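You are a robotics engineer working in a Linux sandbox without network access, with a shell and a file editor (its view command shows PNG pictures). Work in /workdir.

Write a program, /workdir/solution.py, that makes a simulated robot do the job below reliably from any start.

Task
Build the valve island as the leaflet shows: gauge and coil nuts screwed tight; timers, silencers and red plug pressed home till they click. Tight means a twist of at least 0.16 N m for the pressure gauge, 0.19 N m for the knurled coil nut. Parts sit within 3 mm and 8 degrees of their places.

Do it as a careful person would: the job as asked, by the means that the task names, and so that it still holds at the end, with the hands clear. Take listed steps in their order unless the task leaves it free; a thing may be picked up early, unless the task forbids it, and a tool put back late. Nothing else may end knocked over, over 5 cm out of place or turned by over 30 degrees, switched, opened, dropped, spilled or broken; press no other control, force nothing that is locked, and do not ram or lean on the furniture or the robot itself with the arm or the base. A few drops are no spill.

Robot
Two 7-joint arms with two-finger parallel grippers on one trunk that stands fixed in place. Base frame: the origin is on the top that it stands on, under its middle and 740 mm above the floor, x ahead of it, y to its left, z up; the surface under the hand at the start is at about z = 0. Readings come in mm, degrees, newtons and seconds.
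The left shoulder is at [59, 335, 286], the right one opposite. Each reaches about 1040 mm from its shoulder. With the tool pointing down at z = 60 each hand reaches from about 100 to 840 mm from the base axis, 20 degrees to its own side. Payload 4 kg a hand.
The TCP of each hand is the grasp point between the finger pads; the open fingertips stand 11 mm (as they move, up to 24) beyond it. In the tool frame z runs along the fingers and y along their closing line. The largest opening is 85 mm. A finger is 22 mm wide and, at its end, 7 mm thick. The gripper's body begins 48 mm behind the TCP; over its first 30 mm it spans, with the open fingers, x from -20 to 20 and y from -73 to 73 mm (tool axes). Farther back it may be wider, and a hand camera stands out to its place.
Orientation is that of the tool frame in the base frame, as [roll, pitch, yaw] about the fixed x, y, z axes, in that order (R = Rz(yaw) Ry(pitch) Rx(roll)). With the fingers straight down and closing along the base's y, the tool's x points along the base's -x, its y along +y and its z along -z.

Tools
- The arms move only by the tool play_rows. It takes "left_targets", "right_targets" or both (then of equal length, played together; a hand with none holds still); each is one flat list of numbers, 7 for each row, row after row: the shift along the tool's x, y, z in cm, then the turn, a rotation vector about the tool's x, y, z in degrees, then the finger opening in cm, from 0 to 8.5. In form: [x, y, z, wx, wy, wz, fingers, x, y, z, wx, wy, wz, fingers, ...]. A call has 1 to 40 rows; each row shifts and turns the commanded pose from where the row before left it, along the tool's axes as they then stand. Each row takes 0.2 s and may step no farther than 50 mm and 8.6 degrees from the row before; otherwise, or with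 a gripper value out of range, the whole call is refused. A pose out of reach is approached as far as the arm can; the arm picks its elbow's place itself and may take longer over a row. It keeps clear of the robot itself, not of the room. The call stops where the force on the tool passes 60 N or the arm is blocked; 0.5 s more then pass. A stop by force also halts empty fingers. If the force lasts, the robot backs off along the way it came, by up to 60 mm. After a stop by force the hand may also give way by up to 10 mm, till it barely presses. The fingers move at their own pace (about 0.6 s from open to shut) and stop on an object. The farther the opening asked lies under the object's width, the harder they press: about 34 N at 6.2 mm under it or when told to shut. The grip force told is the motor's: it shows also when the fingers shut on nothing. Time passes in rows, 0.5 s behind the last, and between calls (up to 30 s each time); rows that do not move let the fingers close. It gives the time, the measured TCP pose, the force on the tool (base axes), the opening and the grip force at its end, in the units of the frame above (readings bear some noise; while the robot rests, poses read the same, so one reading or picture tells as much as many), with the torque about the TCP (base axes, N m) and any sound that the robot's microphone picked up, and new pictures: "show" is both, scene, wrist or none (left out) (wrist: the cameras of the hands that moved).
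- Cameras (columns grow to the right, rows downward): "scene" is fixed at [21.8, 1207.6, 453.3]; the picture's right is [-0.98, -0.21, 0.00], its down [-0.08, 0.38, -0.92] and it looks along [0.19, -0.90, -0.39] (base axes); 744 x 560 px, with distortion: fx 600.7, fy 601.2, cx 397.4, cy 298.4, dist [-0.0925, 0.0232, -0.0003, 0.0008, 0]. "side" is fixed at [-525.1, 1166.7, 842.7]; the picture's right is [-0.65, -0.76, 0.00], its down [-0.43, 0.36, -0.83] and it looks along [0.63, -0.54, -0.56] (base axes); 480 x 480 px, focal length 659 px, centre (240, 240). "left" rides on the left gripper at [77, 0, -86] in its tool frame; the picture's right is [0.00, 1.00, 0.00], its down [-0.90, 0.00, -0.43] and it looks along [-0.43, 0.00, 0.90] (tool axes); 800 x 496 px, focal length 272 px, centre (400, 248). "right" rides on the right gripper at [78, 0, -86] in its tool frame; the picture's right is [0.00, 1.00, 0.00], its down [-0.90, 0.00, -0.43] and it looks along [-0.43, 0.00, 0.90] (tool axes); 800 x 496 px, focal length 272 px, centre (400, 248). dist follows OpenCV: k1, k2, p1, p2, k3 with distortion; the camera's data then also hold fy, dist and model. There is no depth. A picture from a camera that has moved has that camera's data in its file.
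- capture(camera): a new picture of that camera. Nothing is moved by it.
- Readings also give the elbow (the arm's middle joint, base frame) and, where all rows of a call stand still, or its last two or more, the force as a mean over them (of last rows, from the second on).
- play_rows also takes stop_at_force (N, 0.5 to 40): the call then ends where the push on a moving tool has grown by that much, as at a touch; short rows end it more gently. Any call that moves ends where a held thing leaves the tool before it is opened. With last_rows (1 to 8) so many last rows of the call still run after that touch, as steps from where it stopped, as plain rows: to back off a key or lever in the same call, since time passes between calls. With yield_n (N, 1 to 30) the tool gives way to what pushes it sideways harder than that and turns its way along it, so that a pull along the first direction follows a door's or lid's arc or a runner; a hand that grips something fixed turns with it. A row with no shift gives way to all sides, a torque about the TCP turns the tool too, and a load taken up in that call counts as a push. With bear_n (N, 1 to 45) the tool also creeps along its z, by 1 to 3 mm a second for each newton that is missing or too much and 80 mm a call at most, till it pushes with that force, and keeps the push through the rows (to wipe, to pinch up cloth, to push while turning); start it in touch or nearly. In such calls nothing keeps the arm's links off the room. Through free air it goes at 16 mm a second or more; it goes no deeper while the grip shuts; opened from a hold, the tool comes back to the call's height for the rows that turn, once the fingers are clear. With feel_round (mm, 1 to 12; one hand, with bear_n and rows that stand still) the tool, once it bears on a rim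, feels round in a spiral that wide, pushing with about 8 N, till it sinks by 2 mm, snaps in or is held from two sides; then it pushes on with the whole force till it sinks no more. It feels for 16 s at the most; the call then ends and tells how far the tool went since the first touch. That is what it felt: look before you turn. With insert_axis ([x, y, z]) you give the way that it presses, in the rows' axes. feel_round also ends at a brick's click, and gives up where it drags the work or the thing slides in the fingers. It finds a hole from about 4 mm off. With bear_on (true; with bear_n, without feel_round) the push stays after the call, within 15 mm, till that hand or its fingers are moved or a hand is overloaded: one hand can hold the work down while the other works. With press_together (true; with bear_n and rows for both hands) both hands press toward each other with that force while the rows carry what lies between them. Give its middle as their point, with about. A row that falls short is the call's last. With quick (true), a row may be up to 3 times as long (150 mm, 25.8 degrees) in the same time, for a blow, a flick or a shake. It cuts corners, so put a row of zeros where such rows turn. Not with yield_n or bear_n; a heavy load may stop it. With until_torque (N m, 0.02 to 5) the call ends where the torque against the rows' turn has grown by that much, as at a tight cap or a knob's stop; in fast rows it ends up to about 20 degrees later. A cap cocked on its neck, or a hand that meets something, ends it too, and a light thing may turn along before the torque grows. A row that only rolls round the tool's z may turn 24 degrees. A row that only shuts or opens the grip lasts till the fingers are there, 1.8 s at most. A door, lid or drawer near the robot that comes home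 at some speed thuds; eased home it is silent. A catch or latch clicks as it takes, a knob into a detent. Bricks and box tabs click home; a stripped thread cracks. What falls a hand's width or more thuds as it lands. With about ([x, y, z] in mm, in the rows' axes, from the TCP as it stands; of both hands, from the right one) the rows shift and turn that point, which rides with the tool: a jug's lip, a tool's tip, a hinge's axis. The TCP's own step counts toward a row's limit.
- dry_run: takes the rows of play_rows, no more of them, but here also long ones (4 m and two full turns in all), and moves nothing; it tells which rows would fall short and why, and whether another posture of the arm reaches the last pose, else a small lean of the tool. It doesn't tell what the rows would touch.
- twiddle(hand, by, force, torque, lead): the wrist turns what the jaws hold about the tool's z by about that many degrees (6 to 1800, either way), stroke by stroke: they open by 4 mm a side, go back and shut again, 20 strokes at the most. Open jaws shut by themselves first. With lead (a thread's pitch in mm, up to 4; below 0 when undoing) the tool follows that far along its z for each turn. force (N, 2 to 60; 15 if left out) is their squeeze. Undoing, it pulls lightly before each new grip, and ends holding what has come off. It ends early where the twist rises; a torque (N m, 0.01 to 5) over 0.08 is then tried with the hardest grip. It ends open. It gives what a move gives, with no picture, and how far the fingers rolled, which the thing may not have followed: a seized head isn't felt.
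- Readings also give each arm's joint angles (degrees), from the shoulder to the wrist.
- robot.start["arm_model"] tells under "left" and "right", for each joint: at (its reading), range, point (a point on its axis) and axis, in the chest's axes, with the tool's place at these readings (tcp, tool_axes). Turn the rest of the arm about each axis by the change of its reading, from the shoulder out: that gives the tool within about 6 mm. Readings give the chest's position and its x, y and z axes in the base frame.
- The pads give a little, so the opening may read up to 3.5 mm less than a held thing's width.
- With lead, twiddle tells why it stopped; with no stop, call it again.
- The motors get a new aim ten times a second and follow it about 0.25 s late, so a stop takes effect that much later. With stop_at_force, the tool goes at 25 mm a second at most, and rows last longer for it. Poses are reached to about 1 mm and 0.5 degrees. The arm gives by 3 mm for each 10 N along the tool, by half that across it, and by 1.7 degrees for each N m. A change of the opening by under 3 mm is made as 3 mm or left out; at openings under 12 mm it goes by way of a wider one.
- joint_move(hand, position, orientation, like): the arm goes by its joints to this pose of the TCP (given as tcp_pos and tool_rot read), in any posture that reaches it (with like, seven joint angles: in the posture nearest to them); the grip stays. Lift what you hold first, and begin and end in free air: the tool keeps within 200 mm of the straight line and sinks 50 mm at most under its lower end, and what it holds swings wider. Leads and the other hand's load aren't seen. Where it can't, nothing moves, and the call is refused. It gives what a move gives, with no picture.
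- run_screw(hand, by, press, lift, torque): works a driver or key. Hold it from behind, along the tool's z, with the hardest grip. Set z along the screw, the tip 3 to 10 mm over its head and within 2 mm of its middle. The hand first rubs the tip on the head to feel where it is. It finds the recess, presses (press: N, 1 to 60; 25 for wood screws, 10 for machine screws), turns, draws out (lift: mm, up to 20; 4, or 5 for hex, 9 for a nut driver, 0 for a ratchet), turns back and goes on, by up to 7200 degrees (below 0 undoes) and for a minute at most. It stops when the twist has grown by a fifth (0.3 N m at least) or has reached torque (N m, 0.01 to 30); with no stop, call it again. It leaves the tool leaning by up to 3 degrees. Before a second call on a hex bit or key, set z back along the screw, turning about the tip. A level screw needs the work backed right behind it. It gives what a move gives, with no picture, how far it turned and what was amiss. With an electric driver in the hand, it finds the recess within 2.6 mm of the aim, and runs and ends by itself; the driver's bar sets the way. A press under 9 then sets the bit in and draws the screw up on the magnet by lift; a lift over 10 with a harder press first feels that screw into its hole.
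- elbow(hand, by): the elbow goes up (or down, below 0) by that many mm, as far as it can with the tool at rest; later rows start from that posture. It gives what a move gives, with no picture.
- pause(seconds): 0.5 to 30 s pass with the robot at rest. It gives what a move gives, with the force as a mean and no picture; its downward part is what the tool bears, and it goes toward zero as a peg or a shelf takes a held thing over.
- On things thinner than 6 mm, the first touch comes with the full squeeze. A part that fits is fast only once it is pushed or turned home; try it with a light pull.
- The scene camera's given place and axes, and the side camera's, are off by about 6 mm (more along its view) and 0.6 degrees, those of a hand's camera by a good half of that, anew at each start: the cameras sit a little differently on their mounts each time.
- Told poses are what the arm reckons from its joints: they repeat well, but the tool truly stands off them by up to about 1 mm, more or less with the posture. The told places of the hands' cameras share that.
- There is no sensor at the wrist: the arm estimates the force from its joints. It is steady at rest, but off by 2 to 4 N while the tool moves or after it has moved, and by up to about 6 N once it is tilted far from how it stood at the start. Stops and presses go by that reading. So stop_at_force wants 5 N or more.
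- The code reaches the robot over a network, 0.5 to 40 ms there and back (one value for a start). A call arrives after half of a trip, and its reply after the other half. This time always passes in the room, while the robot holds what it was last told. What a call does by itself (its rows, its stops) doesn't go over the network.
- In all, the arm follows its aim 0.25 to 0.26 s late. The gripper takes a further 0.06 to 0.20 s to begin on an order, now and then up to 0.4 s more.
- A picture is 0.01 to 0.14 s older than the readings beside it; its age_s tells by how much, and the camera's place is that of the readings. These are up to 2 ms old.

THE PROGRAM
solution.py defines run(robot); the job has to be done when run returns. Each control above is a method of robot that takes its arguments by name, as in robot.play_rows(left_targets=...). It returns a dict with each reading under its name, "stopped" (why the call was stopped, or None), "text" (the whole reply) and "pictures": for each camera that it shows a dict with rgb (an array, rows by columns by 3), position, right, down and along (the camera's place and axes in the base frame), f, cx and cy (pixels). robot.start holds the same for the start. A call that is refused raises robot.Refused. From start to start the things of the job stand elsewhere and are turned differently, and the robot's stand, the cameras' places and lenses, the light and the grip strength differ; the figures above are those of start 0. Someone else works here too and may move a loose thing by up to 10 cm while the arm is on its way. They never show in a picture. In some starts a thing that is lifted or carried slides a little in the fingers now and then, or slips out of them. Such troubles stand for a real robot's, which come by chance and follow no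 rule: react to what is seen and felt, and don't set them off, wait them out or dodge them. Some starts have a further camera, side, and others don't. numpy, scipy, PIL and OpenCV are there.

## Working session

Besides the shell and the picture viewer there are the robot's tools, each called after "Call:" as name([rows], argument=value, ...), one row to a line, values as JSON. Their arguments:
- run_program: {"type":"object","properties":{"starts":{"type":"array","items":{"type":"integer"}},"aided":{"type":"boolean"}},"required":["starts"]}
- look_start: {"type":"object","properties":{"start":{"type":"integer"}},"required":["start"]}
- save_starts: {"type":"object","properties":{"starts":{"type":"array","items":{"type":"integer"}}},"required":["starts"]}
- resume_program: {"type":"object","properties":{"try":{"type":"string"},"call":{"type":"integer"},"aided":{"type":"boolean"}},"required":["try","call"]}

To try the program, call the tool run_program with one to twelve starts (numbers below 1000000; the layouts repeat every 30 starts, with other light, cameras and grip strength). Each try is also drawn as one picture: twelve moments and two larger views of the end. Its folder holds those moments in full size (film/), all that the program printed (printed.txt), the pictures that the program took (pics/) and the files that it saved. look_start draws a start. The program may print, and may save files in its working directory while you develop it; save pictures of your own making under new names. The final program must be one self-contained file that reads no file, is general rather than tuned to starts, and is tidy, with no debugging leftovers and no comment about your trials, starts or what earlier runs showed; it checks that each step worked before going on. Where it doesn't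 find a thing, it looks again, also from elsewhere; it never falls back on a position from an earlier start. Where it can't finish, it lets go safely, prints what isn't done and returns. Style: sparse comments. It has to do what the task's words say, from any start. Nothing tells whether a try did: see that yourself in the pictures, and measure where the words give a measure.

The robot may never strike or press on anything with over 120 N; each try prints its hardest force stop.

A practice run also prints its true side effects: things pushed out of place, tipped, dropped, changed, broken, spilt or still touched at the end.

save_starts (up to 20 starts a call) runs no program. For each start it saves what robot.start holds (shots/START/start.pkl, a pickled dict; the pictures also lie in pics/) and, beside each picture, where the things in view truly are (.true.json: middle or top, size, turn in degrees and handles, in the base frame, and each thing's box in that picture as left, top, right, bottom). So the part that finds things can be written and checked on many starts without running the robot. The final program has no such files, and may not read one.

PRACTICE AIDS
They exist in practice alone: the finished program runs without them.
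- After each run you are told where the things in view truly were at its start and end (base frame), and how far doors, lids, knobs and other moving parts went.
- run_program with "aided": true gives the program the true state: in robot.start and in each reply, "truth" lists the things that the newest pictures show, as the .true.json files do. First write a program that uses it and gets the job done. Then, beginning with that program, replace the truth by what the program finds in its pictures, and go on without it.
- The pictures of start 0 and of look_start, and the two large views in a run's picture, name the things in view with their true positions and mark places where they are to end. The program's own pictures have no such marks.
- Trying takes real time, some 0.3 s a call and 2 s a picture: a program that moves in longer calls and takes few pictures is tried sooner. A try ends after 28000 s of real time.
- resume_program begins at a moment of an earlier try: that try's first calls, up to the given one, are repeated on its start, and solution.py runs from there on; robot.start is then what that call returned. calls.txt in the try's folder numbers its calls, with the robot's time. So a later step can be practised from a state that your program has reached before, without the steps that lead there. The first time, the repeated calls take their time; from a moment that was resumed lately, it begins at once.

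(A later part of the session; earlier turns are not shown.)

```bash
cd /workdir && cat src/70_job.py
```

```text
# ---------------------------------------------------------------- what is known of the bench

class Station:
    """The manifold, what stands round it, the parts that have been found, and the pictures that are still true."""

    def __init__(self):
        self.base, self.fitted, self.loose, self.views = None, [], [], []
        self.last_seen = None

    @property
    def things(self):
        placed = (MANIFOLD, RACK, SURROUNDINGS) if self.base is not None else ()
        return [Thing(TRUNK, frame())] + [Thing(body, self.base) for body in placed] + self.fitted + self.loose

    def hiders(self, but=None):
        return [thing for thing in self.things if thing.body is not SURROUNDINGS and thing is not but]

    def free_seats(self, kind):
        seats = self.base @ kind.seats
        return np.array([seat for seat in seats if all(part.kind is not kind or apart(part.pose, seat)[0] > 10 for part in self.fitted)])

    def missing(self, kind):
        return len(kind.seats) - sum(part.kind is kind for part in self.fitted + self.loose)

    def cells(self, step):
        """A grid of points on the bench, the manifold and the rack."""
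        xs, ys = (np.arange(*limits, step) for limits in BENCH)
        points = lifted(grid(xs, ys), 0)
        for body in (MANIFOLD, RACK):
            points[body.distance(points + 10 * Z) < 0, 2] = body.bulk[0, 6]
        return apply(self.base, points).reshape(len(xs), len(ys), 3)

    def bench_colour(self, views):
        points = self.cells(20).reshape(-1, 3)
        return np.median(np.vstack([view.image[view.pixels(points[view.sees(points + Z, self.hiders())])] for view in views]), 0)

    def detect(self):
        """Adds those missing parts that the pictures show."""
        cells = self.cells(3)
        points = cells.reshape(-1, 3) + 10 * Z
        visible = np.array([view.sees(points, self.hiders()) for view in self.views])
        for kind in filter(self.missing, ORDER):
            for part, _ in find_parts(kind, self.missing(kind), self.views, self.hiders(), cells, visible.reshape(-1, *cells.shape[:2])):
                if all(thing.body.distance(apply(inv(thing.pose), part.middle[None]))[0] > 2 for thing in self.hiders()):
                    note("found", kind.name, part.middle, part.pose, _)
                    self.loose.append(part)
                    near = length(points - part.middle) < 150
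                    visible[:, near] &= ~np.array([part.hides(points[near], view.eye, 2) for view in self.views])

    def base_in(self, view, held=()):
        """The manifold's pose as one picture has it, which takes up the arm's own small errors."""
        things = [thing for thing in self.hiders() if thing.body is not MANIFOLD] + list(held)
        base, share = fit(MANIFOLD, self.base, [view], things, (0.6, 0.6, 0.3, 0.02, 0.02, 0.1))
        note("local base", base[:3, 3] - self.base[:3, 3], share)
        return base if share > 0.3 else self.base


# ---------------------------------------------------------------- the job

PECKS = np.vstack([[0, 0, 0], lifted(1.4 * SIDES[[0, 12, 6, 18]], 0), lifted(2.6 * SIDES[[0, 12, 4, 16, 8, 20]], 0)])


class Job:
    def __init__(self, robot):
        self.robot, self.station = robot, Station()
        self.arms = [Arm(robot, side) for side in ("left", "right")]
        self.arm = None

    def travel(self, goal):
        self.arm.travel(goal, Relief(self.station.things))

    def park(self, arm):
        goal = arm.above(80 if arm.side == "left" else -30, 340, 400)
        if apart(arm.aim, goal)[0] > 20:
            arm.travel(goal, Relief(self.station.things))

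    def use(self, arm):
        if arm is not self.arm:
            self.park(next(other for other in self.arms if other is not arm))
            self.arm = arm
        if self.station.base is not None and not arm.camera.calibrated:
            self.calibrate()

    # ------------------------------------------------------------ looking

    def find_station(self):
        station = self.station
        bases = [find_manifold(View(arm.camera, arm.pose, 85, self.robot.start["pictures"][arm.side]["rgb"])) for arm in self.arms]
        station.base = next((base for base in bases if base is not None), None)
        for number, bearing, reach in ((0, 15, 280), (0, 50, 360), (0, -15, 360), (1, 62, 620), (0, 75, 440), (1, 30, 420)):
            if station.base is None:
                self.use(self.arms[number])
                self.travel(self.arm.above(bearing, reach, 380))
                station.base = find_manifold(self.arm.look())
        if station.base is None:
            raise Setback("the manifold is nowhere to be seen")
        self.use(min(self.arms, key=lambda arm: abs(length((arm.shoulder - station.base[:3, 3])[:2]) - 450)))

    def viewpoints(self, targets, distances):
        """Poses from which the hand's camera looks at some points."""
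        arm, poses = self.arm, []
        for target, distance, turn, tilt in product(targets, distances, range(0, 360, 30), (-15, 0, 20)):
            R = rot(Z, turn) @ rot(Y, tilt) @ DOWN
            poses.append(frame(R, target - R @ (distance * unit(Z - 0.2 * X) + arm.camera.mount[:3, 3])))
        poses = np.array(poses)
        poses = poses[arm.strain(poses) < 3]
        return poses[Relief(self.station.things).clear(shifted(poses, -20 * Z), arm.cloud)]

    def look_from(self, poses):
        views, poses = [], list(poses)
        while poses:
            with suppress(Setback):
                self.travel(poses.pop(self.arm.way_to(np.array(poses)).argmin()))
                views.append(self.arm.look())
        return views

    def calibrate(self):
        """Looks at the manifold from all round, to learn where it is and how the camera sits."""
        station, camera = self.station, self.arm.camera
        first = not any(arm.camera.calibrated for arm in self.arms)
        poses = self.viewpoints([apply(station.base, TOP * Z)], (210, 290))
        views = self.look_from(poses[spread_out(np.hstack([(poses @ camera.mount)[:, :3, 3], 100 * poses[:, :3, 0]]), 6 if first else 4)])
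        if len(views) < 3:
            raise Setback(f"the {self.arm.side} hand can't get to look at the manifold")
        camera.white = station.bench_colour(views)
        things = [thing for thing in station.hiders() if thing.body is not MANIFOLD]
        base = calibrate(camera, views, station.base, things, (10, 10, 0.6, 0.05, 0.05, 2) if first else (1, 1, 0.5, 0.02, 0.02, 0.1))
        share = fit(MANIFOLD, base, views, things, np.full(6, 0.01), reaches=(2,))[1]
        note("calibrated", base, np.degrees(base[1, 0]), (inv(camera.told) @ camera.mount)[:3, 3], rotvec((inv(camera.told) @ camera.mount)[:3, :3]), share, camera.white)
        if share < 0.35:
            camera.mount = camera.told
            raise Setback("the pictures of the manifold don't agree")
        camera.calibrated = True
        station.base = base if first else station.base
        station.views += views

    def survey(self, count):
        """Looks where the bench has been seen least, and most of all where a part went missing."""
        station, arm = self.station, self.arm
        points, things = station.cells(25).reshape(-1, 3) + 8 * Z, station.hiders()

        def sharpness(view):
            return view.sees(points, things) * ramp(length(points - view.eye), 550, 180)

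        need = np.exp(-2.0 * sum(map(sharpness, station.views), np.zeros(len(points))))
        targets = apply(station.base, grid((-200, -20, 160), (-200, 0, 190), [0]))
        if station.last_seen is not None:
            need *= 1 + 30 * ramp(length((points - station.last_seen)[:, :2]), 190, 90)
            targets = [*targets, station.last_seen * [1, 1, 0]]
        poses = self.viewpoints(targets, (230, 310))
        gains = np.array([sharpness(View(arm.camera, pose, arm.opening)) for pose in poses])
        chosen = []
        for _ in range(count):
            chosen.append((gains @ need / (1 + 0.02 * arm.way_to(poses))).argmax())
            need *= np.exp(-2.0 * gains[chosen[-1]])
        station.views = station.views[-8:] + self.look_from(poses[chosen])

    def search(self):
        """Looks for the missing parts until all are found or enough has been tried."""
        station = self.station
        for attempt in range(4):
            if any(map(station.missing, ORDER)):
                self.survey(2 if station.last_seen is not None and attempt == 0 else 3)
                station.detect()
        station.last_seen = None

    def forget(self, part, why):
        self.station.loose.remove(part)
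        self.station.last_seen = part.middle
        raise Setback(f"the {part.kind.name} {why}")

    def confirm(self, part):
        """Measures a loose part again from close by."""
        view, kind = self.arm.look(), part.kind
        poses = np.array([turned(part.pose, Z, angle, part.middle) for angle in (0, 90, 180, 270)])
        shifts = grid(*[np.arange(-8, 9, 2)] * 2, [0])
        others = self.station.hiders(but=part)
        pose, score = max(judged(kind, part.pose, [view], others, (2, 2, 0.3, 0.5, 0.5, 4)),
                          best_pose(kind, poses, shifts, [view], others, (3, 3, 0.3, 0.5, 0.5, 8)), key=lambda f: f[1])
        note("confirm", kind.name, apply(pose, kind.body.middle) - part.middle, apart(pose, part.pose)[1], score)
        if score < FAIR:
            self.station.views = [view]
            self.forget(part, "isn't where it was seen")
        part.pose = pose

    def measure_grasp(self, view):
        """Corrects where the held part sits between the fingers."""
        arm = self.arm
        kind, axes, expected = arm.part.kind, view.tool[:3, :3], view.tool @ inv(arm.grasp)
        steady = judged(kind, expected, [view], [], (0.5, 0.2, 0.5, 0.3, 1, 0.3), axes)
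        poses = turned(expected, axes[:, 1], np.arange(-40, 41, 10), apply(view.tool, 15 * Z))
        shifts = grid(np.arange(-10, 11, 2), [0], np.arange(-10, 11, 2)) @ axes.T
        slid = best_pose(kind, poses, shifts, [view], [], (4, 0.2, 4, 0.3, 8, 0.3), axes)
        pose, score = slid if slid[1] > 1.15 * steady[1] + 0.03 else steady
        note("in hand", *[x for p, s in (steady, slid) for x in ((p - expected)[:3, 3] @ axes, rotvec(p[:3, :3] @ expected[:3, :3].T) @ axes, s)])
        if score > 0.2:
            arm.grasp = inv(pose) @ view.tool

    def height_over(self, kind, seat):
        """How far a part stands above its seat, or None if it isn't there."""
        view, station = self.arm.look(), self.station
        seat = station.base_in(view, [Thing(kind.body, seat)]) @ inv(station.base) @ seat
        fits = [judged(kind, shifted(seat, z * Z), [view], station.hiders(), (0.3, 0.3, 3, 0.5, 0.5, 1))
                for z in np.arange(0, min(kind.entry, 14) + 1, 2.5)]
        pose, score = max(fits, key=lambda f: f[1])
        note("height", kind.name, (pose - seat)[:3, 3], apart(pose, seat)[1], score)
        return pose[2, 3] - seat[2, 3] if score > 0.2 else None

    # ------------------------------------------------------------ handling

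    def planner(self, parts):
        station = self.station
        return Planner(parts, station.free_seats(parts[0].kind), station.base, self.arms, station.things)

    def fetch(self, kind):
        """Picks up a part of a kind; tells whether it is held in a way that suits its seat."""
        station = self.station
        for _ in range(3):
            parts = [part for part in station.loose if part.kind is kind]
            if not parts:
                raise Setback(f"no {kind.name} is to be seen")
            grip = self.planner(parts).pick(self.arm)
            self.use(grip.arm)
            arm, part, grasp = grip.arm, grip.part, inv(grip.part.pose) @ grip.tool
            arm.opening = min(grip.width + grip.play, 85)
            self.travel(shifted(grip.tool, HOVER * Z))
            self.confirm(part)
            tool = part.pose @ grasp
            relief = Relief([thing for thing in station.things if thing is not part])
            if max(np.divide(apart(tool, grip.tool), (12, 12))) < 1 and effort(arm, tool[None], grip.width, relief, grip.play)[0] < NEVER:
                break
        else:
            self.forget(part, "doesn't look the same twice")
        arm.go(shifted(tool, 42 * Z))
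        for height in (14, 5, 0):
            if arm.steer(tool[:3, 3] + height * Z, 5, stop_at_force=9):
                break
        station.views = []
        if arm.pose[2, 3] > tool[2, 3] + 2.5:
            self.forget(part, "can't be reached: the fingers met something")
        arm.set_fingers(0)
        if not -4.5 < arm.reading("grip_width") - grip.width < 3:
            arm.set_fingers(grip.width + grip.play)
            self.forget(part, "isn't between the fingers")
        station.loose.remove(part)
        arm.part, arm.width = part, grip.width
        arm.grasp = grasp @ frame(p=(inv(tool) @ arm.pose)[:3, 3] * [1, 0, 1])
        return grip.fitting

    def carry(self, to_seat):
        """Brings the held part over a seat or a free spot; gives the pose it is to get there, and whether that is a seat."""
        arm, station = self.arm, self.station
        for _ in range(3):
            goal, seated = self.planner([arm.part]).put(arm, to_seat)
            tool = shifted(goal @ arm.grasp, (arm.part.kind.entry + 12 if seated else 45) * Z)
            self.travel(tool)
            view, before = arm.look(), arm.grasp
            self.measure_grasp(view)
            if max(np.divide(apart(before, arm.grasp), (5, 6))) < 1:
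                break
        if seated:
            goal = station.base_in(view, [Thing(arm.part.body, arm.carried)]) @ inv(station.base) @ goal
        arm.go(frame((goal @ arm.grasp)[:3, :3], arm.aim[:3, 3]))
        return goal, seated

    def put_down(self, goal):
        arm, part = self.arm, self.arm.part
        for height, step in ((25, 45), (6, 5), (-1.5, 1.5)):
            if arm.steer(goal[:3, 3] + height * Z, step, stop_at_force=6 if height < 0 else 9):
                break
        part.pose = shifted(arm.carried, (goal - arm.carried)[2, 3] * Z)
        blocked = arm.carried[2, 3] > goal[2, 3] + 8
        if blocked:
            raise Setback(f"something is in the way of the {part.kind.name}")
        arm.release()
        self.station.loose.append(part)
        arm.shift(HOVER * Z)

    def enter(self, seat):
        """Sets the held part's tip into what takes it, feeling round if it lands on the rim."""
        arm, kind = self.arm, self.arm.part.kind
        for peck in PECKS:
            mouth = seat[:3, 3] + peck @ rot(Z, np.degrees(np.arctan2(arm.aim[1, 0], arm.aim[0, 0]))).T + kind.entry * Z
            for height in (6, 2.5):
                arm.steer(mouth + height * Z, 3, stop_at_force=8)
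            arm.steer(mouth - (kind.lead + 3) * Z, 1.2 if kind.lead < 10 else 2.5, stop_at_force=6)
            sunk = mouth[2] - arm.carried[2, 3]
            note("enter", peck, (arm.carried[:3, 3] - mouth), "sunk", sunk)
            if sunk > kind.lead:
                return
            arm.steer(mouth + 9 * Z)
        raise Setback(f"the {kind.name} doesn't find its way in")

    def push(self, depth, force):
        """Pushes straight down by a depth or up to a force, and eases off."""
        arm = self.arm
        arm.shift(-(depth + 0.3 * force) * Z, 1.2, stop_at_force=force)
        arm.shift(0.3 * np.clip(arm.reading("force")[2] - 4, 0, force) * Z)

    def press_home(self, kind, seat, height):
        """Presses on a part's top with the shut fingers."""
        arm, top = self.arm, seat[:3, 3] + kind.body.extent(Z) * Z
        turns = np.array([rot(Z, turn) @ rot(Y, tilt) @ DOWN for turn, tilt in product(range(0, 360, 15), (0, -10, 10, -20, 20))])
        tips = fingertip(0) * Z - 9 * np.sign(turns[:, 2:, 0].round(2)) * X
        tools = frame(turns, top - np.einsum("nij,nj->ni", turns, tips))
        cost = effort(arm, shifted(tools, 2 * Z), 0, Relief(self.station.things), 0) + 0.4 * arm.way_to(tools)
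        if cost.min() >= NEVER:
            raise Setback(f"there is no room to press the {kind.name}")
        tool, arm.opening = tools[cost.argmin()], 0
        self.travel(shifted(tool, (height + 25) * Z))
        for above in (10, 4):
            arm.steer(tool[:3, 3] + (height + above) * Z, 4, stop_at_force=9)
        self.push(height + 5, 36)
        arm.shift(HOVER * Z)

    def strokes(self, tools, width, centre):
        """The best of some poses to begin a clockwise stroke from, and how far it may go."""
        turns = np.arange(0, 301, 15)
        poses = turned(tools[:, None], Z, -turns, centre)
        cost = effort(self.arm, poses, width, Relief(self.station.things))
        room = np.cumprod(cost < min(cost.min() + 14, NEVER), 1)
        best = (room.sum(1) - (cost * room).sum(1) / np.maximum(room.sum(1), 1) / 2).argmax()
        return tools[best], turns[max(room[best].sum() - 1, 0)]

    def twist(self, degrees, step, pitch, centre):
        """Turns what the fingers hold clockwise; gives how far, and whether the torque ended it."""
        arm, start = self.arm, self.arm.aim
        angles = np.linspace(0, degrees, int(np.ceil(degrees / step)) + 1)[1:]
        poses = shifted(turned(start, Z, -angles, centre), np.outer(-angles / 360 * pitch, Z))
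        stopped = arm.play(poses, until_torque=0.35, quick=bool(step > 8.5))
        return angles[apart(poses, arm.pose)[1].argmin()], bool(stopped)

    def screw_home(self, kind, seat, height):
        """Screws a part down stroke by stroke, until it stops the hand twice running."""
        arm, (pitch, whole), centre = self.arm, kind.thread, seat[:3, 3]
        width, axial = kind.widths[0], kind.grasps[kind.grasps[:, 2, 2] < -0.85]
        start, room = self.strokes((shifted(seat, Z) @ kind.twins[:, None] @ axial).reshape(-1, 4, 4), width, centre)
        left, stops = min(whole, height / pitch * 360), 0
        if room < 45:
            raise Setback(f"there is no room to turn the {kind.name}")
        arm.opening = width + 10
        if arm.aim[2, 3] > start[2, 3] + 30 or apart(arm.aim, turned(start, Z, -np.arange(0, room + 1, 5), centre))[1].min() > 4:
            self.station.fitted.append(Thing(kind.body, shifted(seat, height * Z)))
            try:
                self.travel(shifted(start, 35 * Z))
            finally:
                self.station.fitted.pop()
            arm.go(start, 5, stop_at_force=12)
        while stops < 2 and left > -720:
            back = turned(start, Z, -np.arange(0, room + 1, 5), centre)
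            arm.play(back[:apart(back, arm.aim)[1].argmin() + 1][::4][::-1], quick=True)
            arm.steer(start[:3, 3])
            arm.set_fingers(0)
            if abs(arm.reading("grip_width") - width) > 4:
                arm.set_fingers(width + 10)
                return False
            step = 24 if left > room + 400 else 7.5
            turned_by, stopped = self.twist(room, step, pitch, centre)
            left, stops = left - turned_by, (stops * (turned_by < 45) + 1) * stopped
            note("stroke", turned_by, stopped, left, arm.reading("wrist_torque"), arm.reading("joint angles"))
            arm.set_fingers(width + 10)
        return True

    def mount(self, seat):
        arm, station, part = self.arm, self.station, self.arm.part
        kind = part.kind
        self.enter(seat)
        arm.clicked = False
        if kind.clicks:
            self.push(arm.carried[2, 3] - seat[2, 3] - kind.short, 28)
        if kind.thread:
            room = self.strokes(arm.aim[None], arm.width, seat[:3, 3])[1]
            if room:
                self.twist(room, 8, kind.thread[0], seat[:3, 3])
        height, done = arm.carried[2, 3] - seat[2, 3], not kind.thread
        note("let go at", height, arm.clicked)
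        arm.release()
        station.last_seen = seat[:3, 3]
        for _ in range(3):
            if kind.thread:
                done = self.screw_home(kind, seat, height)
            if arm.aim[2, 3] < (seat @ arm.grasp)[2, 3] + 30:
                arm.shift(HOVER * Z)
            height = self.height_over(kind, seat)
            if height is None:
                break
            if done and height < 2 and (arm.clicked or not kind.clicks):
                part.pose, station.last_seen = seat, None
                station.fitted.append(part)
                return
            if not kind.thread:
                self.press_home(kind, seat, height)
        raise Setback(f"the {kind.name} isn't home")

    def recover(self):
        """After a setback: puts down what is held and gets the hand clear."""
        arm = self.arm
        if arm.part:
            self.put_down(self.carry(False)[0])
        elif arm.aim[2, 3] < 130:
            arm.shift(HOVER * Z)

    def build(self):
        self.find_station()
        self.search()
        for kind in ORDER:
            for attempt in range(8 + 3 * len(kind.seats)):
                note("checkpoint", self)
                if not len(self.station.free_seats(kind)):
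                    break
                try:
                    goal, seated = self.carry(self.fetch(kind))
                    self.mount(goal) if seated else self.put_down(goal)
                except Setback as setback:
                    print(f"Trying again: {setback}.")
                    with suppress(Setback):
                        self.recover()
                    self.search()
            else:
                return


def run(robot):
    job = Job(robot)
    note("begin", job)
    job.build()
    job.park(job.arm)
```

```bash
cd /workdir && cat src/40_vision.py src/60_plan.py
```

```text
# ---------------------------------------------------------------- seeing

def told_pose(picture):
    U, _, V = np.linalg.svd(np.column_stack([picture[axis] for axis in ("right", "down", "along")]))
    return frame(U @ V, picture["position"])


class Camera:
    """A hand's camera: its place on the tool, its lens, and the colour the bench has in it."""

    def __init__(self, picture, tool):
        self.mount = self.told = inv(tool) @ told_pose(picture)
        self.f, self.centre = picture["f"], np.array([picture["cx"], picture["cy"]]) - 0.5
        self.size = np.array(picture["rgb"].shape[1::-1])
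        self.white, self.calibrated = None, False


class View:
    def __init__(self, camera, tool, opening, rgb=None):
        self.camera, self.tool, self.opening = camera, tool, opening
        self.hand = Thing(gripper(round(opening)), tool)
        self.image = None if rgb is None else cv2.GaussianBlur(rgb.astype(np.float32), (0, 0), 0.7)

    @property
    def pose(self):
        return self.tool @ self.camera.mount

    @property
    def eye(self):
        return self.pose[:3, 3]

    def project(self, points):
        pose = self.pose
        q = (points - pose[:3, 3]) @ pose[:3, :3]
        return self.camera.centre + self.camera.f * q[..., :2] / np.maximum(q[..., 2:], 1)

    def pixels(self, points):
        uv = np.clip(self.project(points) + 0.5, 0, self.camera.size - 1).astype(int)
        return uv[..., 1], uv[..., 0]

    def on_level(self, uv, z):
        rays = lifted((uv - self.camera.centre) / self.camera.f, 1) @ self.pose[:3, :3].T
        return self.eye + rays * ((z - self.eye[2]) / np.minimum(rays[:, 2:], -1e-3))

    def in_the_way(self, things, point, radius):
        """Those things that may hide some of a ball."""
        return [thing for thing in things if thing.hides(point[None], self.eye, radius)[0]]

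    def sees(self, points, things, past_hand=True):
        uv = self.project(points)
        seen = (uv > 5).all(1) & (uv < self.camera.size - 6).all(1)
        for thing, grow in [(self.hand, 1.2)] * past_hand + [(thing, -0.4) for thing in things]:
            seen[seen] = ~thing.hides(points[seen], self.eye, grow)
        return seen

    @cached_property
    def likeness(self):
        """How well each pixel suits each colour, from 0 to 1."""
        r, g, b = np.moveaxis(self.image / self.camera.white.astype(np.float32), -1, 0)
        reddish, yellowish = (r - g) / (r + g + 0.12), (g - b) / (g + b + 0.12)
        grey = ramp(np.maximum(abs(reddish), abs(yellowish)), 0.2, 0.1)
        window = np.ones((int(45 * self.camera.f / self.eye[2]) | 1,) * 2, np.uint8)
        dark = np.maximum(ramp(g, 0.5, 0.3), ramp(g / (cv2.morphologyEx(g, cv2.MORPH_CLOSE, window) + 0.01), 0.75, 0.5))
        warm = ramp(reddish, 0.42, 0.28)
        layers = {"black": dark * grey, "red": ramp(reddish, 0.14, 0.3), "yellow": ramp(yellowish, 0.16, 0.32) * warm,
                  "bronze": ramp(reddish, 0.03, 0.07) * ramp(yellowish, 0.04, 0.1) * ramp(yellowish, 0.55, 0.42) * warm}
        plain = 0.6 * grey * ramp(g, 0.2, 0.4)
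        return np.stack([layers.get(colour, plain) for colour in COLOURS]).astype(np.float16)

    def edge(self, uv, normals, reach, contrast):
        """How far along each normal the picture has an edge of the right sense, and how clear it is."""
        steps = np.arange(-reach - 1.5, reach + 1.51, 0.5)
        across = np.array([-1, 0, 1])[:, None] * (normals[:, ::-1] * [-1, 1])[:, None, None]
        at = (uv[:, None, None] + steps[:, None, None] * normals[:, None, None] + across).astype(np.float32)
        profile = cv2.remap(self.image, at.reshape(len(uv), -1, 2), None, cv2.INTER_CUBIC).reshape(len(uv), -1, 3, 3).mean(2)
        change = (profile[:, 2:] - profile[:, :-2]) * 100 / self.camera.white
        size = length(change)
        before, peak, after = size[:, :-2], size[:, 1:-1], size[:, 2:]
        good = (peak >= before) & (peak > after) & (peak > 3) & (np.sum(change[:, 1:-1] * contrast[:, None], -1) >= 0)
        merit = good * np.sqrt(peak) * np.exp(-(steps[2:-2] / reach) ** 2)
        best = np.arange(len(uv)), merit.argmax(1)
        a, b, c = before[best], peak[best], after[best]
        return steps[2:-2][best[1]] + 0.25 * (a - c) / np.minimum(a - 2 * b + c, -1e-6), good[best] * b / (b + 6)

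    def misfits(self, body, pose, things, reach, past_hand=True):
        """For each edge point that shows: its place, the pixels it moves by per mm, its misfit, weight and clearness."""
        points, tangents, inward, contrast = body.edges(apply(inv(pose), self.eye))
        points = apply(pose, points)
        seen = self.sees(points, things, past_hand)
        if not seen.any():
            return np.zeros((0, 9))
        points, tangents, inward = points[seen], tangents[seen] @ pose[:3, :3].T, inward[seen] @ pose[:3, :3].T
        uv = self.project(points)
        normals = unit(self.project(points + 0.1 * tangents) - uv)[:, ::-1] * [-1, 1]
        normals[np.sum((self.project(points + 0.1 * inward) - uv) * normals, 1) < 0] *= -1
        misfit, clearness = self.edge(uv, normals, reach, contrast[seen])
        q = (points - self.eye) @ self.pose[:3, :3]
        slope = lifted(normals, -np.sum(normals * q[:, :2], 1) / q[:, 2]) * self.camera.f / q[:, 2:]
        weight = length(np.cross(tangents, unit(points - self.eye))) * np.minimum(1, body.spacing * self.camera.f / q[:, 2] / 3)
        return np.column_stack([points, slope @ self.pose[:3, :3].T, misfit, weight, clearness])


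def jacobian(rows, about):
    """How the misfits change with a shift along and a turn about the axes of a frame."""
    slope, axes = rows[:, 3:6], about[:3, :3]
    return np.hstack([slope @ axes, np.radians(np.cross(rows[:, :3] - about[:3, 3], slope)) @ axes])


def robust_step(J, rows, so_far, slack, reach):
    step, stiffness = np.zeros(len(slack)), 1 / np.square(slack)
    for _ in range(6):
        weight = 4 * rows[:, 7] * rows[:, 8] / (1 + ((rows[:, 6] - J @ step) / max(0.4, reach / 4)) ** 2) ** 2
        step = np.linalg.solve(J.T @ (J * weight[:, None]) + np.diag(stiffness), J.T @ (weight * rows[:, 6]) - stiffness * so_far)
    return step


def nudge(step):
    return frame(rot(step[3:], 1.0), step[:3])


def fit(body, pose, views, things, slack, axes=np.eye(3), reaches=(4, 3, 2, 2)):
    """The pose at which a body's edges suit the pictures best, and the share of them that is then found."""
    middle = apply(pose, body.middle)
    hiders = [view.in_the_way(things, middle, body.radius + 10) for view in views]
    so_far = np.zeros(6)
    for reach in reaches:
        rows = np.vstack([view.misfits(body, pose, near, reach) for view, near in zip(views, hiders)])
        about = frame(axes, apply(pose, body.middle))
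        J = jacobian(rows, about)
        step = robust_step(J, rows, so_far, slack, reach)
        pose, so_far = about @ nudge(step) @ inv(about) @ pose, so_far + step
    found = rows[:, 8] * np.exp(-((rows[:, 6] - J @ step) / 0.9) ** 2)
    return pose, found @ rows[:, 7] / (rows[:, 7].sum() + 8)


def calibrate(camera, views, base, things, slack):
    """Corrects the camera's place on the hand by the manifold and the finger pads; gives the manifold's pose."""
    slack, so_far = np.array([3, 3, 6, 0.4, 0.4, 0.4, *slack]), np.zeros(12)
    for reach in (12, 10, 8, 6, 4, 3, 2, 2):
        rows, J = [], []
        for view in views:
            seen = view.misfits(MANIFOLD, base, things, reach)
            pads = view.misfits(gripper(round(view.opening, 1)), view.tool, [], reach, past_hand=False)
            rows += [seen, pads]
            J += [np.hstack([-jacobian(seen, view.pose), jacobian(seen, base)]),
                  np.hstack([-jacobian(pads, view.pose), np.zeros((len(pads), 6))])]
        step = robust_step(np.vstack(J), np.vstack(rows), so_far, slack, reach)
        camera.mount, base, so_far = camera.mount @ nudge(step[:6]), base @ nudge(step[6:]), so_far + step
    return base


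def find_manifold(view):
    """The manifold's pose by its three blue rings, or None."""
    bright = view.image[view.image[..., 1] >= np.percentile(view.image[..., 1], 75)]
    if view.camera.white is None:
        view.camera.white = np.median(bright, 0)
    blue = np.log((view.image[..., 2] + 20) / (view.image[..., 0] + 20))
    size = 5 * view.camera.f / (view.eye[2] - TOP)
    blue = ndimage.gaussian_filter(blue, size) - ndimage.gaussian_filter(blue, 3 * size)
    peaks = np.argwhere((blue == ndimage.maximum_filter(blue, 9)) & (blue > 0.04))
    peaks = peaks[np.argsort(-blue[tuple(peaks.T)])[:40]]
    points, found = view.on_level(peaks[:, ::-1], RINGS[0, 2]), []
    for a, b in product(points, points):
        if abs(length(b - a) / length(RINGS[1] - RINGS[0]) - 1) > 0.08:
            continue
        R = rot(Z, np.degrees(np.arctan2(a[0] - b[0], b[1] - a[1])))
        base = frame(R, (a + b) / 2 - R @ RINGS[:2].mean(0))
        if length(points - apply(base, RINGS[2])).min() < 7:
            found.append(fit(MANIFOLD, base, [view], [], (8, 8, 8, 0.5, 0.5, 3), reaches=(6, 5, 4, 3, 2, 2)))
    base, share = max(found, key=lambda f: f[1], default=(None, 0))
    note("manifold", len(found), share)
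    if share > 0.25:
        R = rot(Z, np.degrees(np.arctan2(base[1, 0], base[0, 0])))
        return frame(R, base[:3, 3] * [1, 1, 0])


def colour_evidence(body, pose, shifts, views, hiders):
    """For each shift of a pose: how many pixels speak for the body less those against, and how many it covers."""
    points, normals, areas, colours = body.skin(body.radius / 7)
    evidence, covered = np.zeros(len(shifts)), 1e-6
    for view, things in zip(views, hiders):
        eye = apply(inv(pose), view.eye)
        weight = areas * np.sum(normals * unit(eye - points), 1) * (view.camera.f / length(eye - points)) ** 2
        seen = weight > 0
        seen[seen] = ~body.hides(points[seen], eye) & view.sees(apply(pose, points[seen]), things)
        likeness = view.likeness[(colours[seen], *view.pixels(apply(pose, points[seen]) + shifts[:, None]))]
        evidence += (2 * likeness.astype(float) - 1) @ weight[seen]
        covered += weight[seen].sum()
    return evidence, covered


def best_pose(kind, poses, shifts, views, things, slack, axes=np.eye(3), tries=4):
    """Tries poses and shifts by colour, fits the best by their edges, and gives the winner with its score."""
    body = kind.body
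    middle = apply(poses[0], body.middle)
    hiders = [view.in_the_way(things, middle, body.radius + 25) for view in views]
    evidence = np.array([colour_evidence(body, pose, shifts, views, hiders)[0] for pose in poses])
    poses = shifted(poses, shifts[evidence.argmax(1)])
    tried, found = [], []
    for pose in poses[np.argsort(-evidence.max(1))]:
        if len(tried) < tries and all(apart(other @ kind.twins, pose)[1].min() > 20 for other in tried):
            tried.append(pose)
            found.append(judged(kind, pose, views, things, slack, axes))
    return max(found, key=lambda f: f[1])


def judged(kind, pose, views, things, slack, axes=np.eye(3)):
    """A part's pose fitted by its edges, and a score from 0 to 1 that counts its colours too."""
    pose, share = fit(kind.body, pose, views, things, slack, axes)
    evidence, covered = colour_evidence(kind.body, pose, np.zeros((1, 3)), views, [things] * len(views))
    note("   judged", kind.name, pose, share, evidence[0] / covered, quiet=True)
    return pose, share * ramp(evidence[0] / covered, -0.5, 0.25 if kind is NUT else 0.8)


def likely_places(kind, views, cells, visible):
    """Points of a grid on the bench over which a patch of the part's colour shows, the best first."""
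    colour, height, inner, outer = kind.patch
    ring = lifted(SIDES[::4], 0)
    heat, weight = 0, 0.3
    for view, seen in zip(views, visible):
        layer = view.likeness[COLOURS.index(colour)]
        within, around = (layer[view.pixels(cells[seen][:, None] + height * Z + r * ring)].mean(1) for r in (inner, outer))
        own = np.zeros(seen.shape)
        own[seen] = within - around
        heat, weight = heat + own, weight + seen
    heat = ndimage.gaussian_filter(heat / weight, inner / 6)
    peaks = (heat == ndimage.maximum_filter(heat, 1 + 2 * round(outer / 6))) & (heat > 0.15)
    note("  places", kind.name, np.sort(heat[peaks])[::-1][:8], quiet=True)
    return cells[peaks][np.argsort(-heat[peaks])]


def find_parts(kind, count, views, things, cells, visible):
    """The best finds for so many parts of a kind, with their scores."""
    found = []
    for place in likely_places(kind, views, cells, visible)[:count + 3]:
        if any(length((part.middle - place)[:2]) < 0.7 * kind.body.radius for part, score in found if score > SURE):
            continue
        around = place + 12 * Z + lifted(SIDES[::4] * kind.body.radius / 2, 0)
        sharpness = np.array([view.sees(around, things).mean() / length(view.eye - place) for view in views])
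        near = [views[i] for i in np.argsort(-sharpness)[:4] if sharpness[i] > 0]
        shifts = grid(*[np.linspace(-0.45, 0.45, 11) * kind.body.radius] * 2, [0])
        poses = shifted(kind.lies(kind.rests, 15), place)
        pose, score = best_pose(kind, poses, shifts, near, things, (4, 4, 0.3, 0.5, 0.5, 8))
        if score < SURE and len(near) > 1:
            pose, score = max((pose, score), leaning(kind, pose, near, things), key=lambda f: f[1])
        note("  found", kind.name, apply(pose, kind.body.middle), pose, score, len(near), quiet=True)
        found.append((Thing(kind.body, pose, kind), score))
    kept = []
    for part, score in sorted(found, key=lambda f: -f[1]):
        if score > FAIR and all(length(part.middle - other.middle) > 0.8 * kind.body.radius for other, _ in kept):
            kept.append((part, score))
    return kept[:count]


def leaning(kind, pose, views, things):
    """Another fit, for a part that may lean on something."""
    middle, axis = apply(pose, kind.body.middle), pose[:3, 1]
    poses = turned(pose, axis, np.arange(-25, 26, 12.5), middle)
    pose, score = best_pose(kind, poses, grid([-3, 0, 3], [-3, 0, 3], [0, 3, 6, 9]), views, things, (3, 3, 3, 6, 6, 6), tries=2)
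    return pose, 0.9 * score


SURE, FAIR = 0.5, 0.3


# ---------------------------------------------------------------- choosing grasps

Grip = namedtuple("Grip", "cost arm part tool width play fitting")


def effort(arm, tools, widths, relief, play=10):
    """The cost of gripping or letting go at these poses; NEVER or more where that can't be done."""
    widths = np.broadcast_to(widths, tools.shape[:-2])
    tilt = np.degrees(np.arccos(np.clip(-tools[..., 2, 2], -1, 1)))
    cost = (tilt / 20) ** 2 + NEVER * ((tilt > 68) | (abs(tools[..., 2, 1]) > 0.2))
    good = cost < NEVER
    cost[good] += np.maximum(arm.strain(tools[good]), arm.strain(shifted(tools[good], 90 * Z)))
    for width in np.unique(widths):
        good = (cost < NEVER) & (widths == width)
        cost[good] += np.sqrt(relief.overlaps(tools[good], hand(width + play, width).cloud)) @ (NEVER, 3, 0.6)
    return cost


def pinches(part):
    """Any ways to get hold of a part by two opposite spots, if only at an end or a corner: poses, widths and costs."""
    points, found = apply(part.pose, part.body.skin(part.body.radius / 16)[0]), []
    axis = next(axis for axis in part.pose[:3, 2::-1].T if abs(axis[2]) < 0.7)
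    spots = grid(np.linspace(-1, 1, 33) * (part.body.radius + 6), np.arange(2, points[:, 2].max() - 4, part.body.radius / 5))
    for level, tilt, roll in product(rot(Z, np.arange(0, 180, 15)) @ unit(axis * [1, 1, 0]), (0, -12, 12, -27, 27, -42, 42), (0, -11, 11)):
        sideways = np.cross(level, Z)
        R = rot(level, tilt) @ np.column_stack([-sideways, level, -Z]) @ rot(X, roll)
        local = points @ R
        tips = (part.middle * [1, 1, 0] + np.outer(spots[:, 0], sideways) + np.outer(spots[:, 1] + 11 * abs(R[2, 0]), Z)) @ R
        depth = np.minimum(11 - abs(local[:, 0] - tips[:, :1]), tips[:, 2:] - local[:, 2])
        contacts, holds = [], []
        for side in (1, -1):
            reach = np.where(depth > -1.5, side * local[:, 1], -np.inf)
            touching = (reach > reach.max(1, keepdims=True) - 0.25) & (depth > 0)
            contacts.append(touching @ local / np.maximum(touching.sum(1, keepdims=True), 1))
            holds.append((depth * touching).max(1))
        span, hold = contacts[0] - contacts[1], np.minimum(*holds)
        skew = length(span[:, ::2]) / np.maximum(span[:, 1], 1)
        tips[:, 1] = (contacts[0] + contacts[1])[:, 1] / 2
        for i in np.nonzero((hold > 2.5) & (skew < 0.25) & (span[:, 1] > 5) & (span[:, 1] < 75))[0]:
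            width = round(span[i, 1])
            tool = frame(R, R @ (tips[i] - fingertip(width) * Z))
            cost = 40 * skew[i] + 15 * ramp(hold[i], 6.5, 2.5) + abs(roll) / 3 + length((contacts[0][i] - part.middle @ R)[::2]) / 5
            found += [(tool, width, cost), (tool @ frame(rot(Z, 180)), width, cost)]
    return [np.array(column) for column in zip(*found)]


def spread_out(points, count):
    """The numbers of some points that lie far from each other."""
    chosen = [length(points - points.mean(0)).argmax()]
    while len(chosen) < min(count, len(points)):
        chosen.append(length(points[:, None] - points[chosen]).min(1).argmax())
    return chosen


class Planner:
    """Finds the cheapest way of a part to a free seat: by way of the bench if it has to be turned or passed on."""
    DETOUR = 40.0

    def __init__(self, parts, seats, base, arms, things):
        self.parts, self.kind, self.seats, self.base, self.arms, self.things = parts, parts[0].kind, seats, base, arms, things
        self.relief = Relief(things)

    def tools(self, poses, grasps):
        return poses[:, None, None] @ self.kind.twins[:, None] @ grasps

    def seating(self, arm, grasps, widths):
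        """Costs by seat, twin and grasp; a thread wants room for a first turn."""
        cost = effort(arm, self.tools(shifted(self.seats, self.kind.short * Z), grasps), widths, self.relief)
        if self.kind.thread:
            cost = cost + np.mean([np.roll(cost, steps, 1) for steps in range(1, 9)], 0).clip(max=15)
        return cost

    @cached_property
    def stops(self):
        """Poses on free spots of the bench in which the part may be put down."""
        spots = apply(self.base, grid(range(-200, 201, 25), range(-240, 141, 25), [0]))
        room = lifted(np.vstack([SIDES * r for r in np.linspace(0, self.kind.body.radius + 5, 5)]), 2)
        spots = spots[(self.relief.overlaps(frame(p=spots), room)[:, 2] == 0) & (spots[:, 0] > 140)]
        lies = self.kind.lies(self.kind.rests[sorted({*range(len(self.kind.rests[:2])), *(self.kind.resting(part.pose) for part in self.parts)})], 30)
        return np.concatenate([shifted(lies, spot) for spot in spots[spread_out(spots, 20)]])

    @cached_property
    def direct(self):
        """For each arm and grasp: the cost of going straight to a seat."""
        kind = self.kind
        return {arm: self.seating(arm, kind.grasps, kind.widths).min((0, 1)) + NEVER * ~kind.fitting for arm in self.arms}

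    @cached_property
    def detours(self):
        """With up to two stops: the cost from each stop on, and for each arm and grasp the whole cost."""
        tools = self.tools(self.stops, self.kind.grasps)
        there = {arm: effort(arm, tools, self.kind.widths, self.relief).min(1) for arm in self.arms}
        onward = self.direct
        for _ in range(2):
            value = self.DETOUR + np.min([(there[arm] + onward[arm]).min(1) for arm in self.arms], 0)
            onward = {arm: np.minimum(self.direct[arm], (there[arm] + value[:, None]).min(0)) for arm in self.arms}
        return value, onward

    def pick(self, busy):
        """The best Grip to begin with."""
        kind, parts, best = self.kind, self.parts, []
        reliefs = [Relief([thing for thing in self.things if thing is not part]) for part in parts]

        def consider(options, play, onward):
            for part, relief in zip(parts, reliefs):
                tools, widths, cost, fitting = options(part)
                for arm in self.arms:
                    total = effort(arm, tools, widths, relief, play) + cost + onward[arm] + 0.4 * arm.way_to(tools) + 15 * (arm is not busy)
                    i = np.unravel_index(total.argmin(), total.shape)
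                    best.append(Grip(total[i], arm, part, tools[i], widths[i[-1]], play, fitting[i[-1]]))
            return min(grip.cost for grip in best)

        def proper(part):
            return self.tools(part.pose[None], kind.grasps)[0], kind.widths, 0, kind.fitting

        def makeshift(part):
            tools, widths, cost = pinches(part)
            onward = self.detours[0][kind.resting(self.stops) == kind.resting(part.pose)].min()
            return tools, widths, cost + onward, np.zeros(len(tools), bool)

        if consider(proper, 10, self.direct) > self.DETOUR and consider(proper, 10, self.detours[1]) > 2 * self.DETOUR:
            consider(makeshift, 5, dict.fromkeys(self.arms, 10))
        grip = min(best, key=lambda grip: grip.cost)
        note("pick", grip.arm.side, kind.name, grip.part.middle, "cost", grip.cost, grip.tool, grip.arm.joints(grip.tool).round(), grip.width, grip.play)
        if grip.cost >= NEVER:
            raise Setback(f"there is no way to take the {kind.name} where it lies")
        return grip

    def put(self, arm, to_seat):
        """The pose to bring the held part to, and whether that is a seat."""
        grasp = arm.grasp[None]
        poses = self.seats
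        cost = self.seating(arm, grasp, arm.width)[..., 0] + NEVER * (not to_seat)
        if cost.min() > self.DETOUR:
            poses = np.concatenate([poses, self.stops])
            there = effort(arm, self.tools(self.stops, grasp), arm.width, self.relief)[..., 0]
            cost = np.vstack([cost, there + self.detours[0][:, None].clip(max=NEVER / 2)])
        tools = self.tools(poses, grasp)[:, :, 0]
        place, twin = np.unravel_index((cost + 0.4 * arm.way_to(tools)).argmin(), cost.shape)
        note("put", place < len(self.seats), poses[place], "cost", cost[place, twin], tools[place, twin], arm.joints(tools[place, twin]).round())
        if cost[place, twin] >= NEVER:
            raise Setback(f"there is no place to put the {self.kind.name}")
        return poses[place] @ self.kind.twins[twin], place < len(self.seats)
```

Call:
run_program(starts=[24,22], aided=true)

```text
start 24: the program ran to its end; ended at 644 s after 303 calls; force stops 0; side effects: none; picture: runs/012_start24/film.png
truly, at the start (base frame, mm): black solenoid coil middle [403.0, 498.0, 18.0], turned 7.0 degrees; black solenoid coil middle [356.0, 582.0, 18.0], turned -86.0 degrees; black solenoid coil middle [316.0, 424.0, 18.0], turned -117.0 degrees; bronze silencer middle [124.0, 641.0, 8.0], turned -120.0 degrees; bronze silencer middle [449.0, 691.0, 8.0], turned 57.0 degrees; red blanking plug middle [108.0, 491.0, 7.0], turned 88.0 degrees; pressure gauge middle [265.0, 690.0, 19.0], turned 90.0 degrees; knurled coil nut middle [133.0, 545.0, 7.0], turned 107.0 degrees; yellow cycle timer middle [173.0, 695.0, 15.0], turned -88.0 degrees; knurled coil nut middle [336.0, 487.0, 7.0], turned 151.0 degrees; yellow cycle timer middle [254.0, 360.0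, 15.0], turned 159.0 degrees; knurled coil nut middle [170.0, 390.0, 7.0], turned -170.0 degrees; yellow cycle timer middle [453.0, 348.0, 15.0], turned 132.0 degrees; large red gauge cup middle [392.0, 116.0, 38.0], turned -90.0 degrees; grey console deck middle [393.0, -40.0, 5.0], turned -90.0 degrees; leaflet middle [614.0, -40.0, 133.0], turned -90.0 degrees
truly, at the end (base frame, mm): black solenoid coil middle [403.0, 498.0, 18.0], turned 7.0 degrees; black solenoid coil middle [356.0, 582.0, 18.0], turned -86.0 degrees; black solenoid coil middle [316.0, 424.0, 18.0], turned -117.0 degrees; bronze silencer middle [124.0, 641.0, 8.0], turned -120.0 degrees; bronze silencer middle [449.0, 691.0, 8.0], turned 57.0 degrees; red blanking plug middle [108.0, 491.0, 7.0], turned 88.0 degrees; pressure gauge middle [265.0, 690.0, 19.0], turned 90.0 degrees; knurled coil nut middle [133.0, 545.0, 7.0], turned 107.0 degrees; yellow cycle timer middle [173.0, 695.0, 15.0], turned -88.0 degrees; knurled coil nut middle [336.0, 487.0, 7.0], turned 151.0 degrees; yellow cycle timer middle [254.0, 360.0, 15.0], turned 159.0 degrees; knurled coil nut middle [170.0, 390.0, 7.0], turned -170.0 degrees; yellow cycle timer middle [453.0, 348.0, 15.0], turned 132.0 degrees; leaflet middle [453.0, -725.0, 133.0], turned -90.0 degrees; clamp sleeve middle [314.0, -285.0, 30.0], turned -90.0 degrees
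Trying again: no pressure gauge is to be seen.
Trying again: no pressure gauge is to be seen.
Trying again: no pressure gauge is to be seen.
Trying again: no pressure gauge is to be seen.
Trying again: no pressure gauge is to be seen.
Trying again: no pressure gauge is to be seen.
Trying again: no pressure gauge is to be seen.
Trying again: no pressure gauge is to be seen.
Trying again: no pressure gauge is to be seen.
Trying again: no pressure gauge is to be seen.
Trying again: no pressure gauge is to be seen.

start 22: the program ran to its end; ended at 729 s after 522 calls; force stops 0; side effects: none; picture: runs/012_start22/film.png
truly, at the start (base frame, mm): black solenoid coil middle [436.0, 326.0, 18.0], turned -59.0 degrees; black solenoid coil middle [359.0, 171.0, 18.0], turned -23.0 degrees; black solenoid coil middle [443.0, 200.0, 18.0], turned 96.0 degrees; bronze silencer middle [378.0, 442.0, 8.0], turned -152.0 degrees; bronze silencer middle [443.0, 107.0, 8.0], turned 83.0 degrees; red blanking plug middle [270.0, 436.0, 7.0], turned 147.0 degrees; pressure gauge middle [149.0, 139.0, 19.0], turned 14.0 degrees; knurled coil nut middle [319.0, 49.0, 7.0], turned -24.0 degrees; yellow cycle timer middle [446.0, 17.0, 15.0], turned -162.0 degrees; knurled coil nut middle [310.0, -3.0, 7.0], turned 89.0 degrees; yellow cycle timer middle [126.0, -60.0, 15.0], turned 116.0 degrees; knurled coil nut middle [394.0, -25.0, 7.0], turned -171.0 degrees; yellow cycle timer middle [241.0, 12.0, 15.0], turned 3.0 degrees; brass thumb nut middle [392.0, -100.0, 7.0], turned 180.0 degrees; leaflet middle [614.0, 215.0, 133.0], turned -90.0 degrees; brass anvil middle [331.0, -115.0, 8.0], turned -90.0 degrees
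truly, at the end (base frame, mm): black solenoid coil middle [286.0, 271.0, 50.0], turned -90.0 degrees; black solenoid coil middle [286.0, 215.0, 50.0], turned -90.0 degrees; black solenoid coil middle [286.0, 159.0, 50.0], turned -90.0 degrees; bronze silencer middle [378.0, 442.0, 8.0], turned -152.0 degrees; bronze silencer middle [443.0, 107.0, 8.0], turned 83.0 degrees; red blanking plug middle [270.0, 436.0, 7.0], turned 147.0 degrees; pressure gauge middle [217.0, 195.0, 45.0], turned 19.0 degrees; knurled coil nut middle [319.0, 49.0, 7.0], turned -24.0 degrees; yellow cycle timer middle [446.0, 17.0, 15.0], turned -162.0 degrees; knurled coil nut middle [310.0, -3.0, 7.0], turned 89.0 degrees; yellow cycle timer middle [126.0, -60.0, 15.0], turned 116.0 degrees; knurled coil nut middle [183.0, 135.0, 7.0], turned -9.0 degrees; yellow cycle timer middle [241.0, 12.0, 15.0], turned 3.0 degrees; small green gauge cup middle [392.0, -546.0, 38.0], turned -90.0 degrees; clamp sleeve middle [314.0, -580.0, 30.0], turned -90.0 degrees; clamp sleeve middle [314.0, -635.0, 30.0], turned -90.0 degrees
Trying again: the coil doesn't find its way in.
Trying again: the coil doesn't find its way in.
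Trying again: the coil nut doesn't find its way in.
Trying again: the coil nut can't be reached: the fingers met something.
Trying again: the coil nut can't be reached: the fingers met something.
Trying again: the coil nut can't be reached: the fingers met something.
Trying again: the coil nut can't be reached: the fingers met something.
Trying again: the coil nut can't be reached: the fingers met something.
Trying again: the coil nut can't be reached: the fingers met something.
Trying again: the coil nut can't be reached: the fingers met something.
Trying again: the coil nut can't be reached: the fingers met something.
Trying again: the coil nut can't be reached: the fingers met something.
Trying again: the coil nut can't be reached: the fingers met something.
Trying again: the coil nut can't be reached: the fingers met something.
Trying again: the coil nut can't be reached: the fingers met something.
Trying again: the coil nut can't be reached: the fingers met something.
Trying again: the coil nut can't be reached: the fingers met something.
Trying again: the coil nut can't be reached: the fingers met something.
Trying again: the coil nut can't be reached: the fingers met something.
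```

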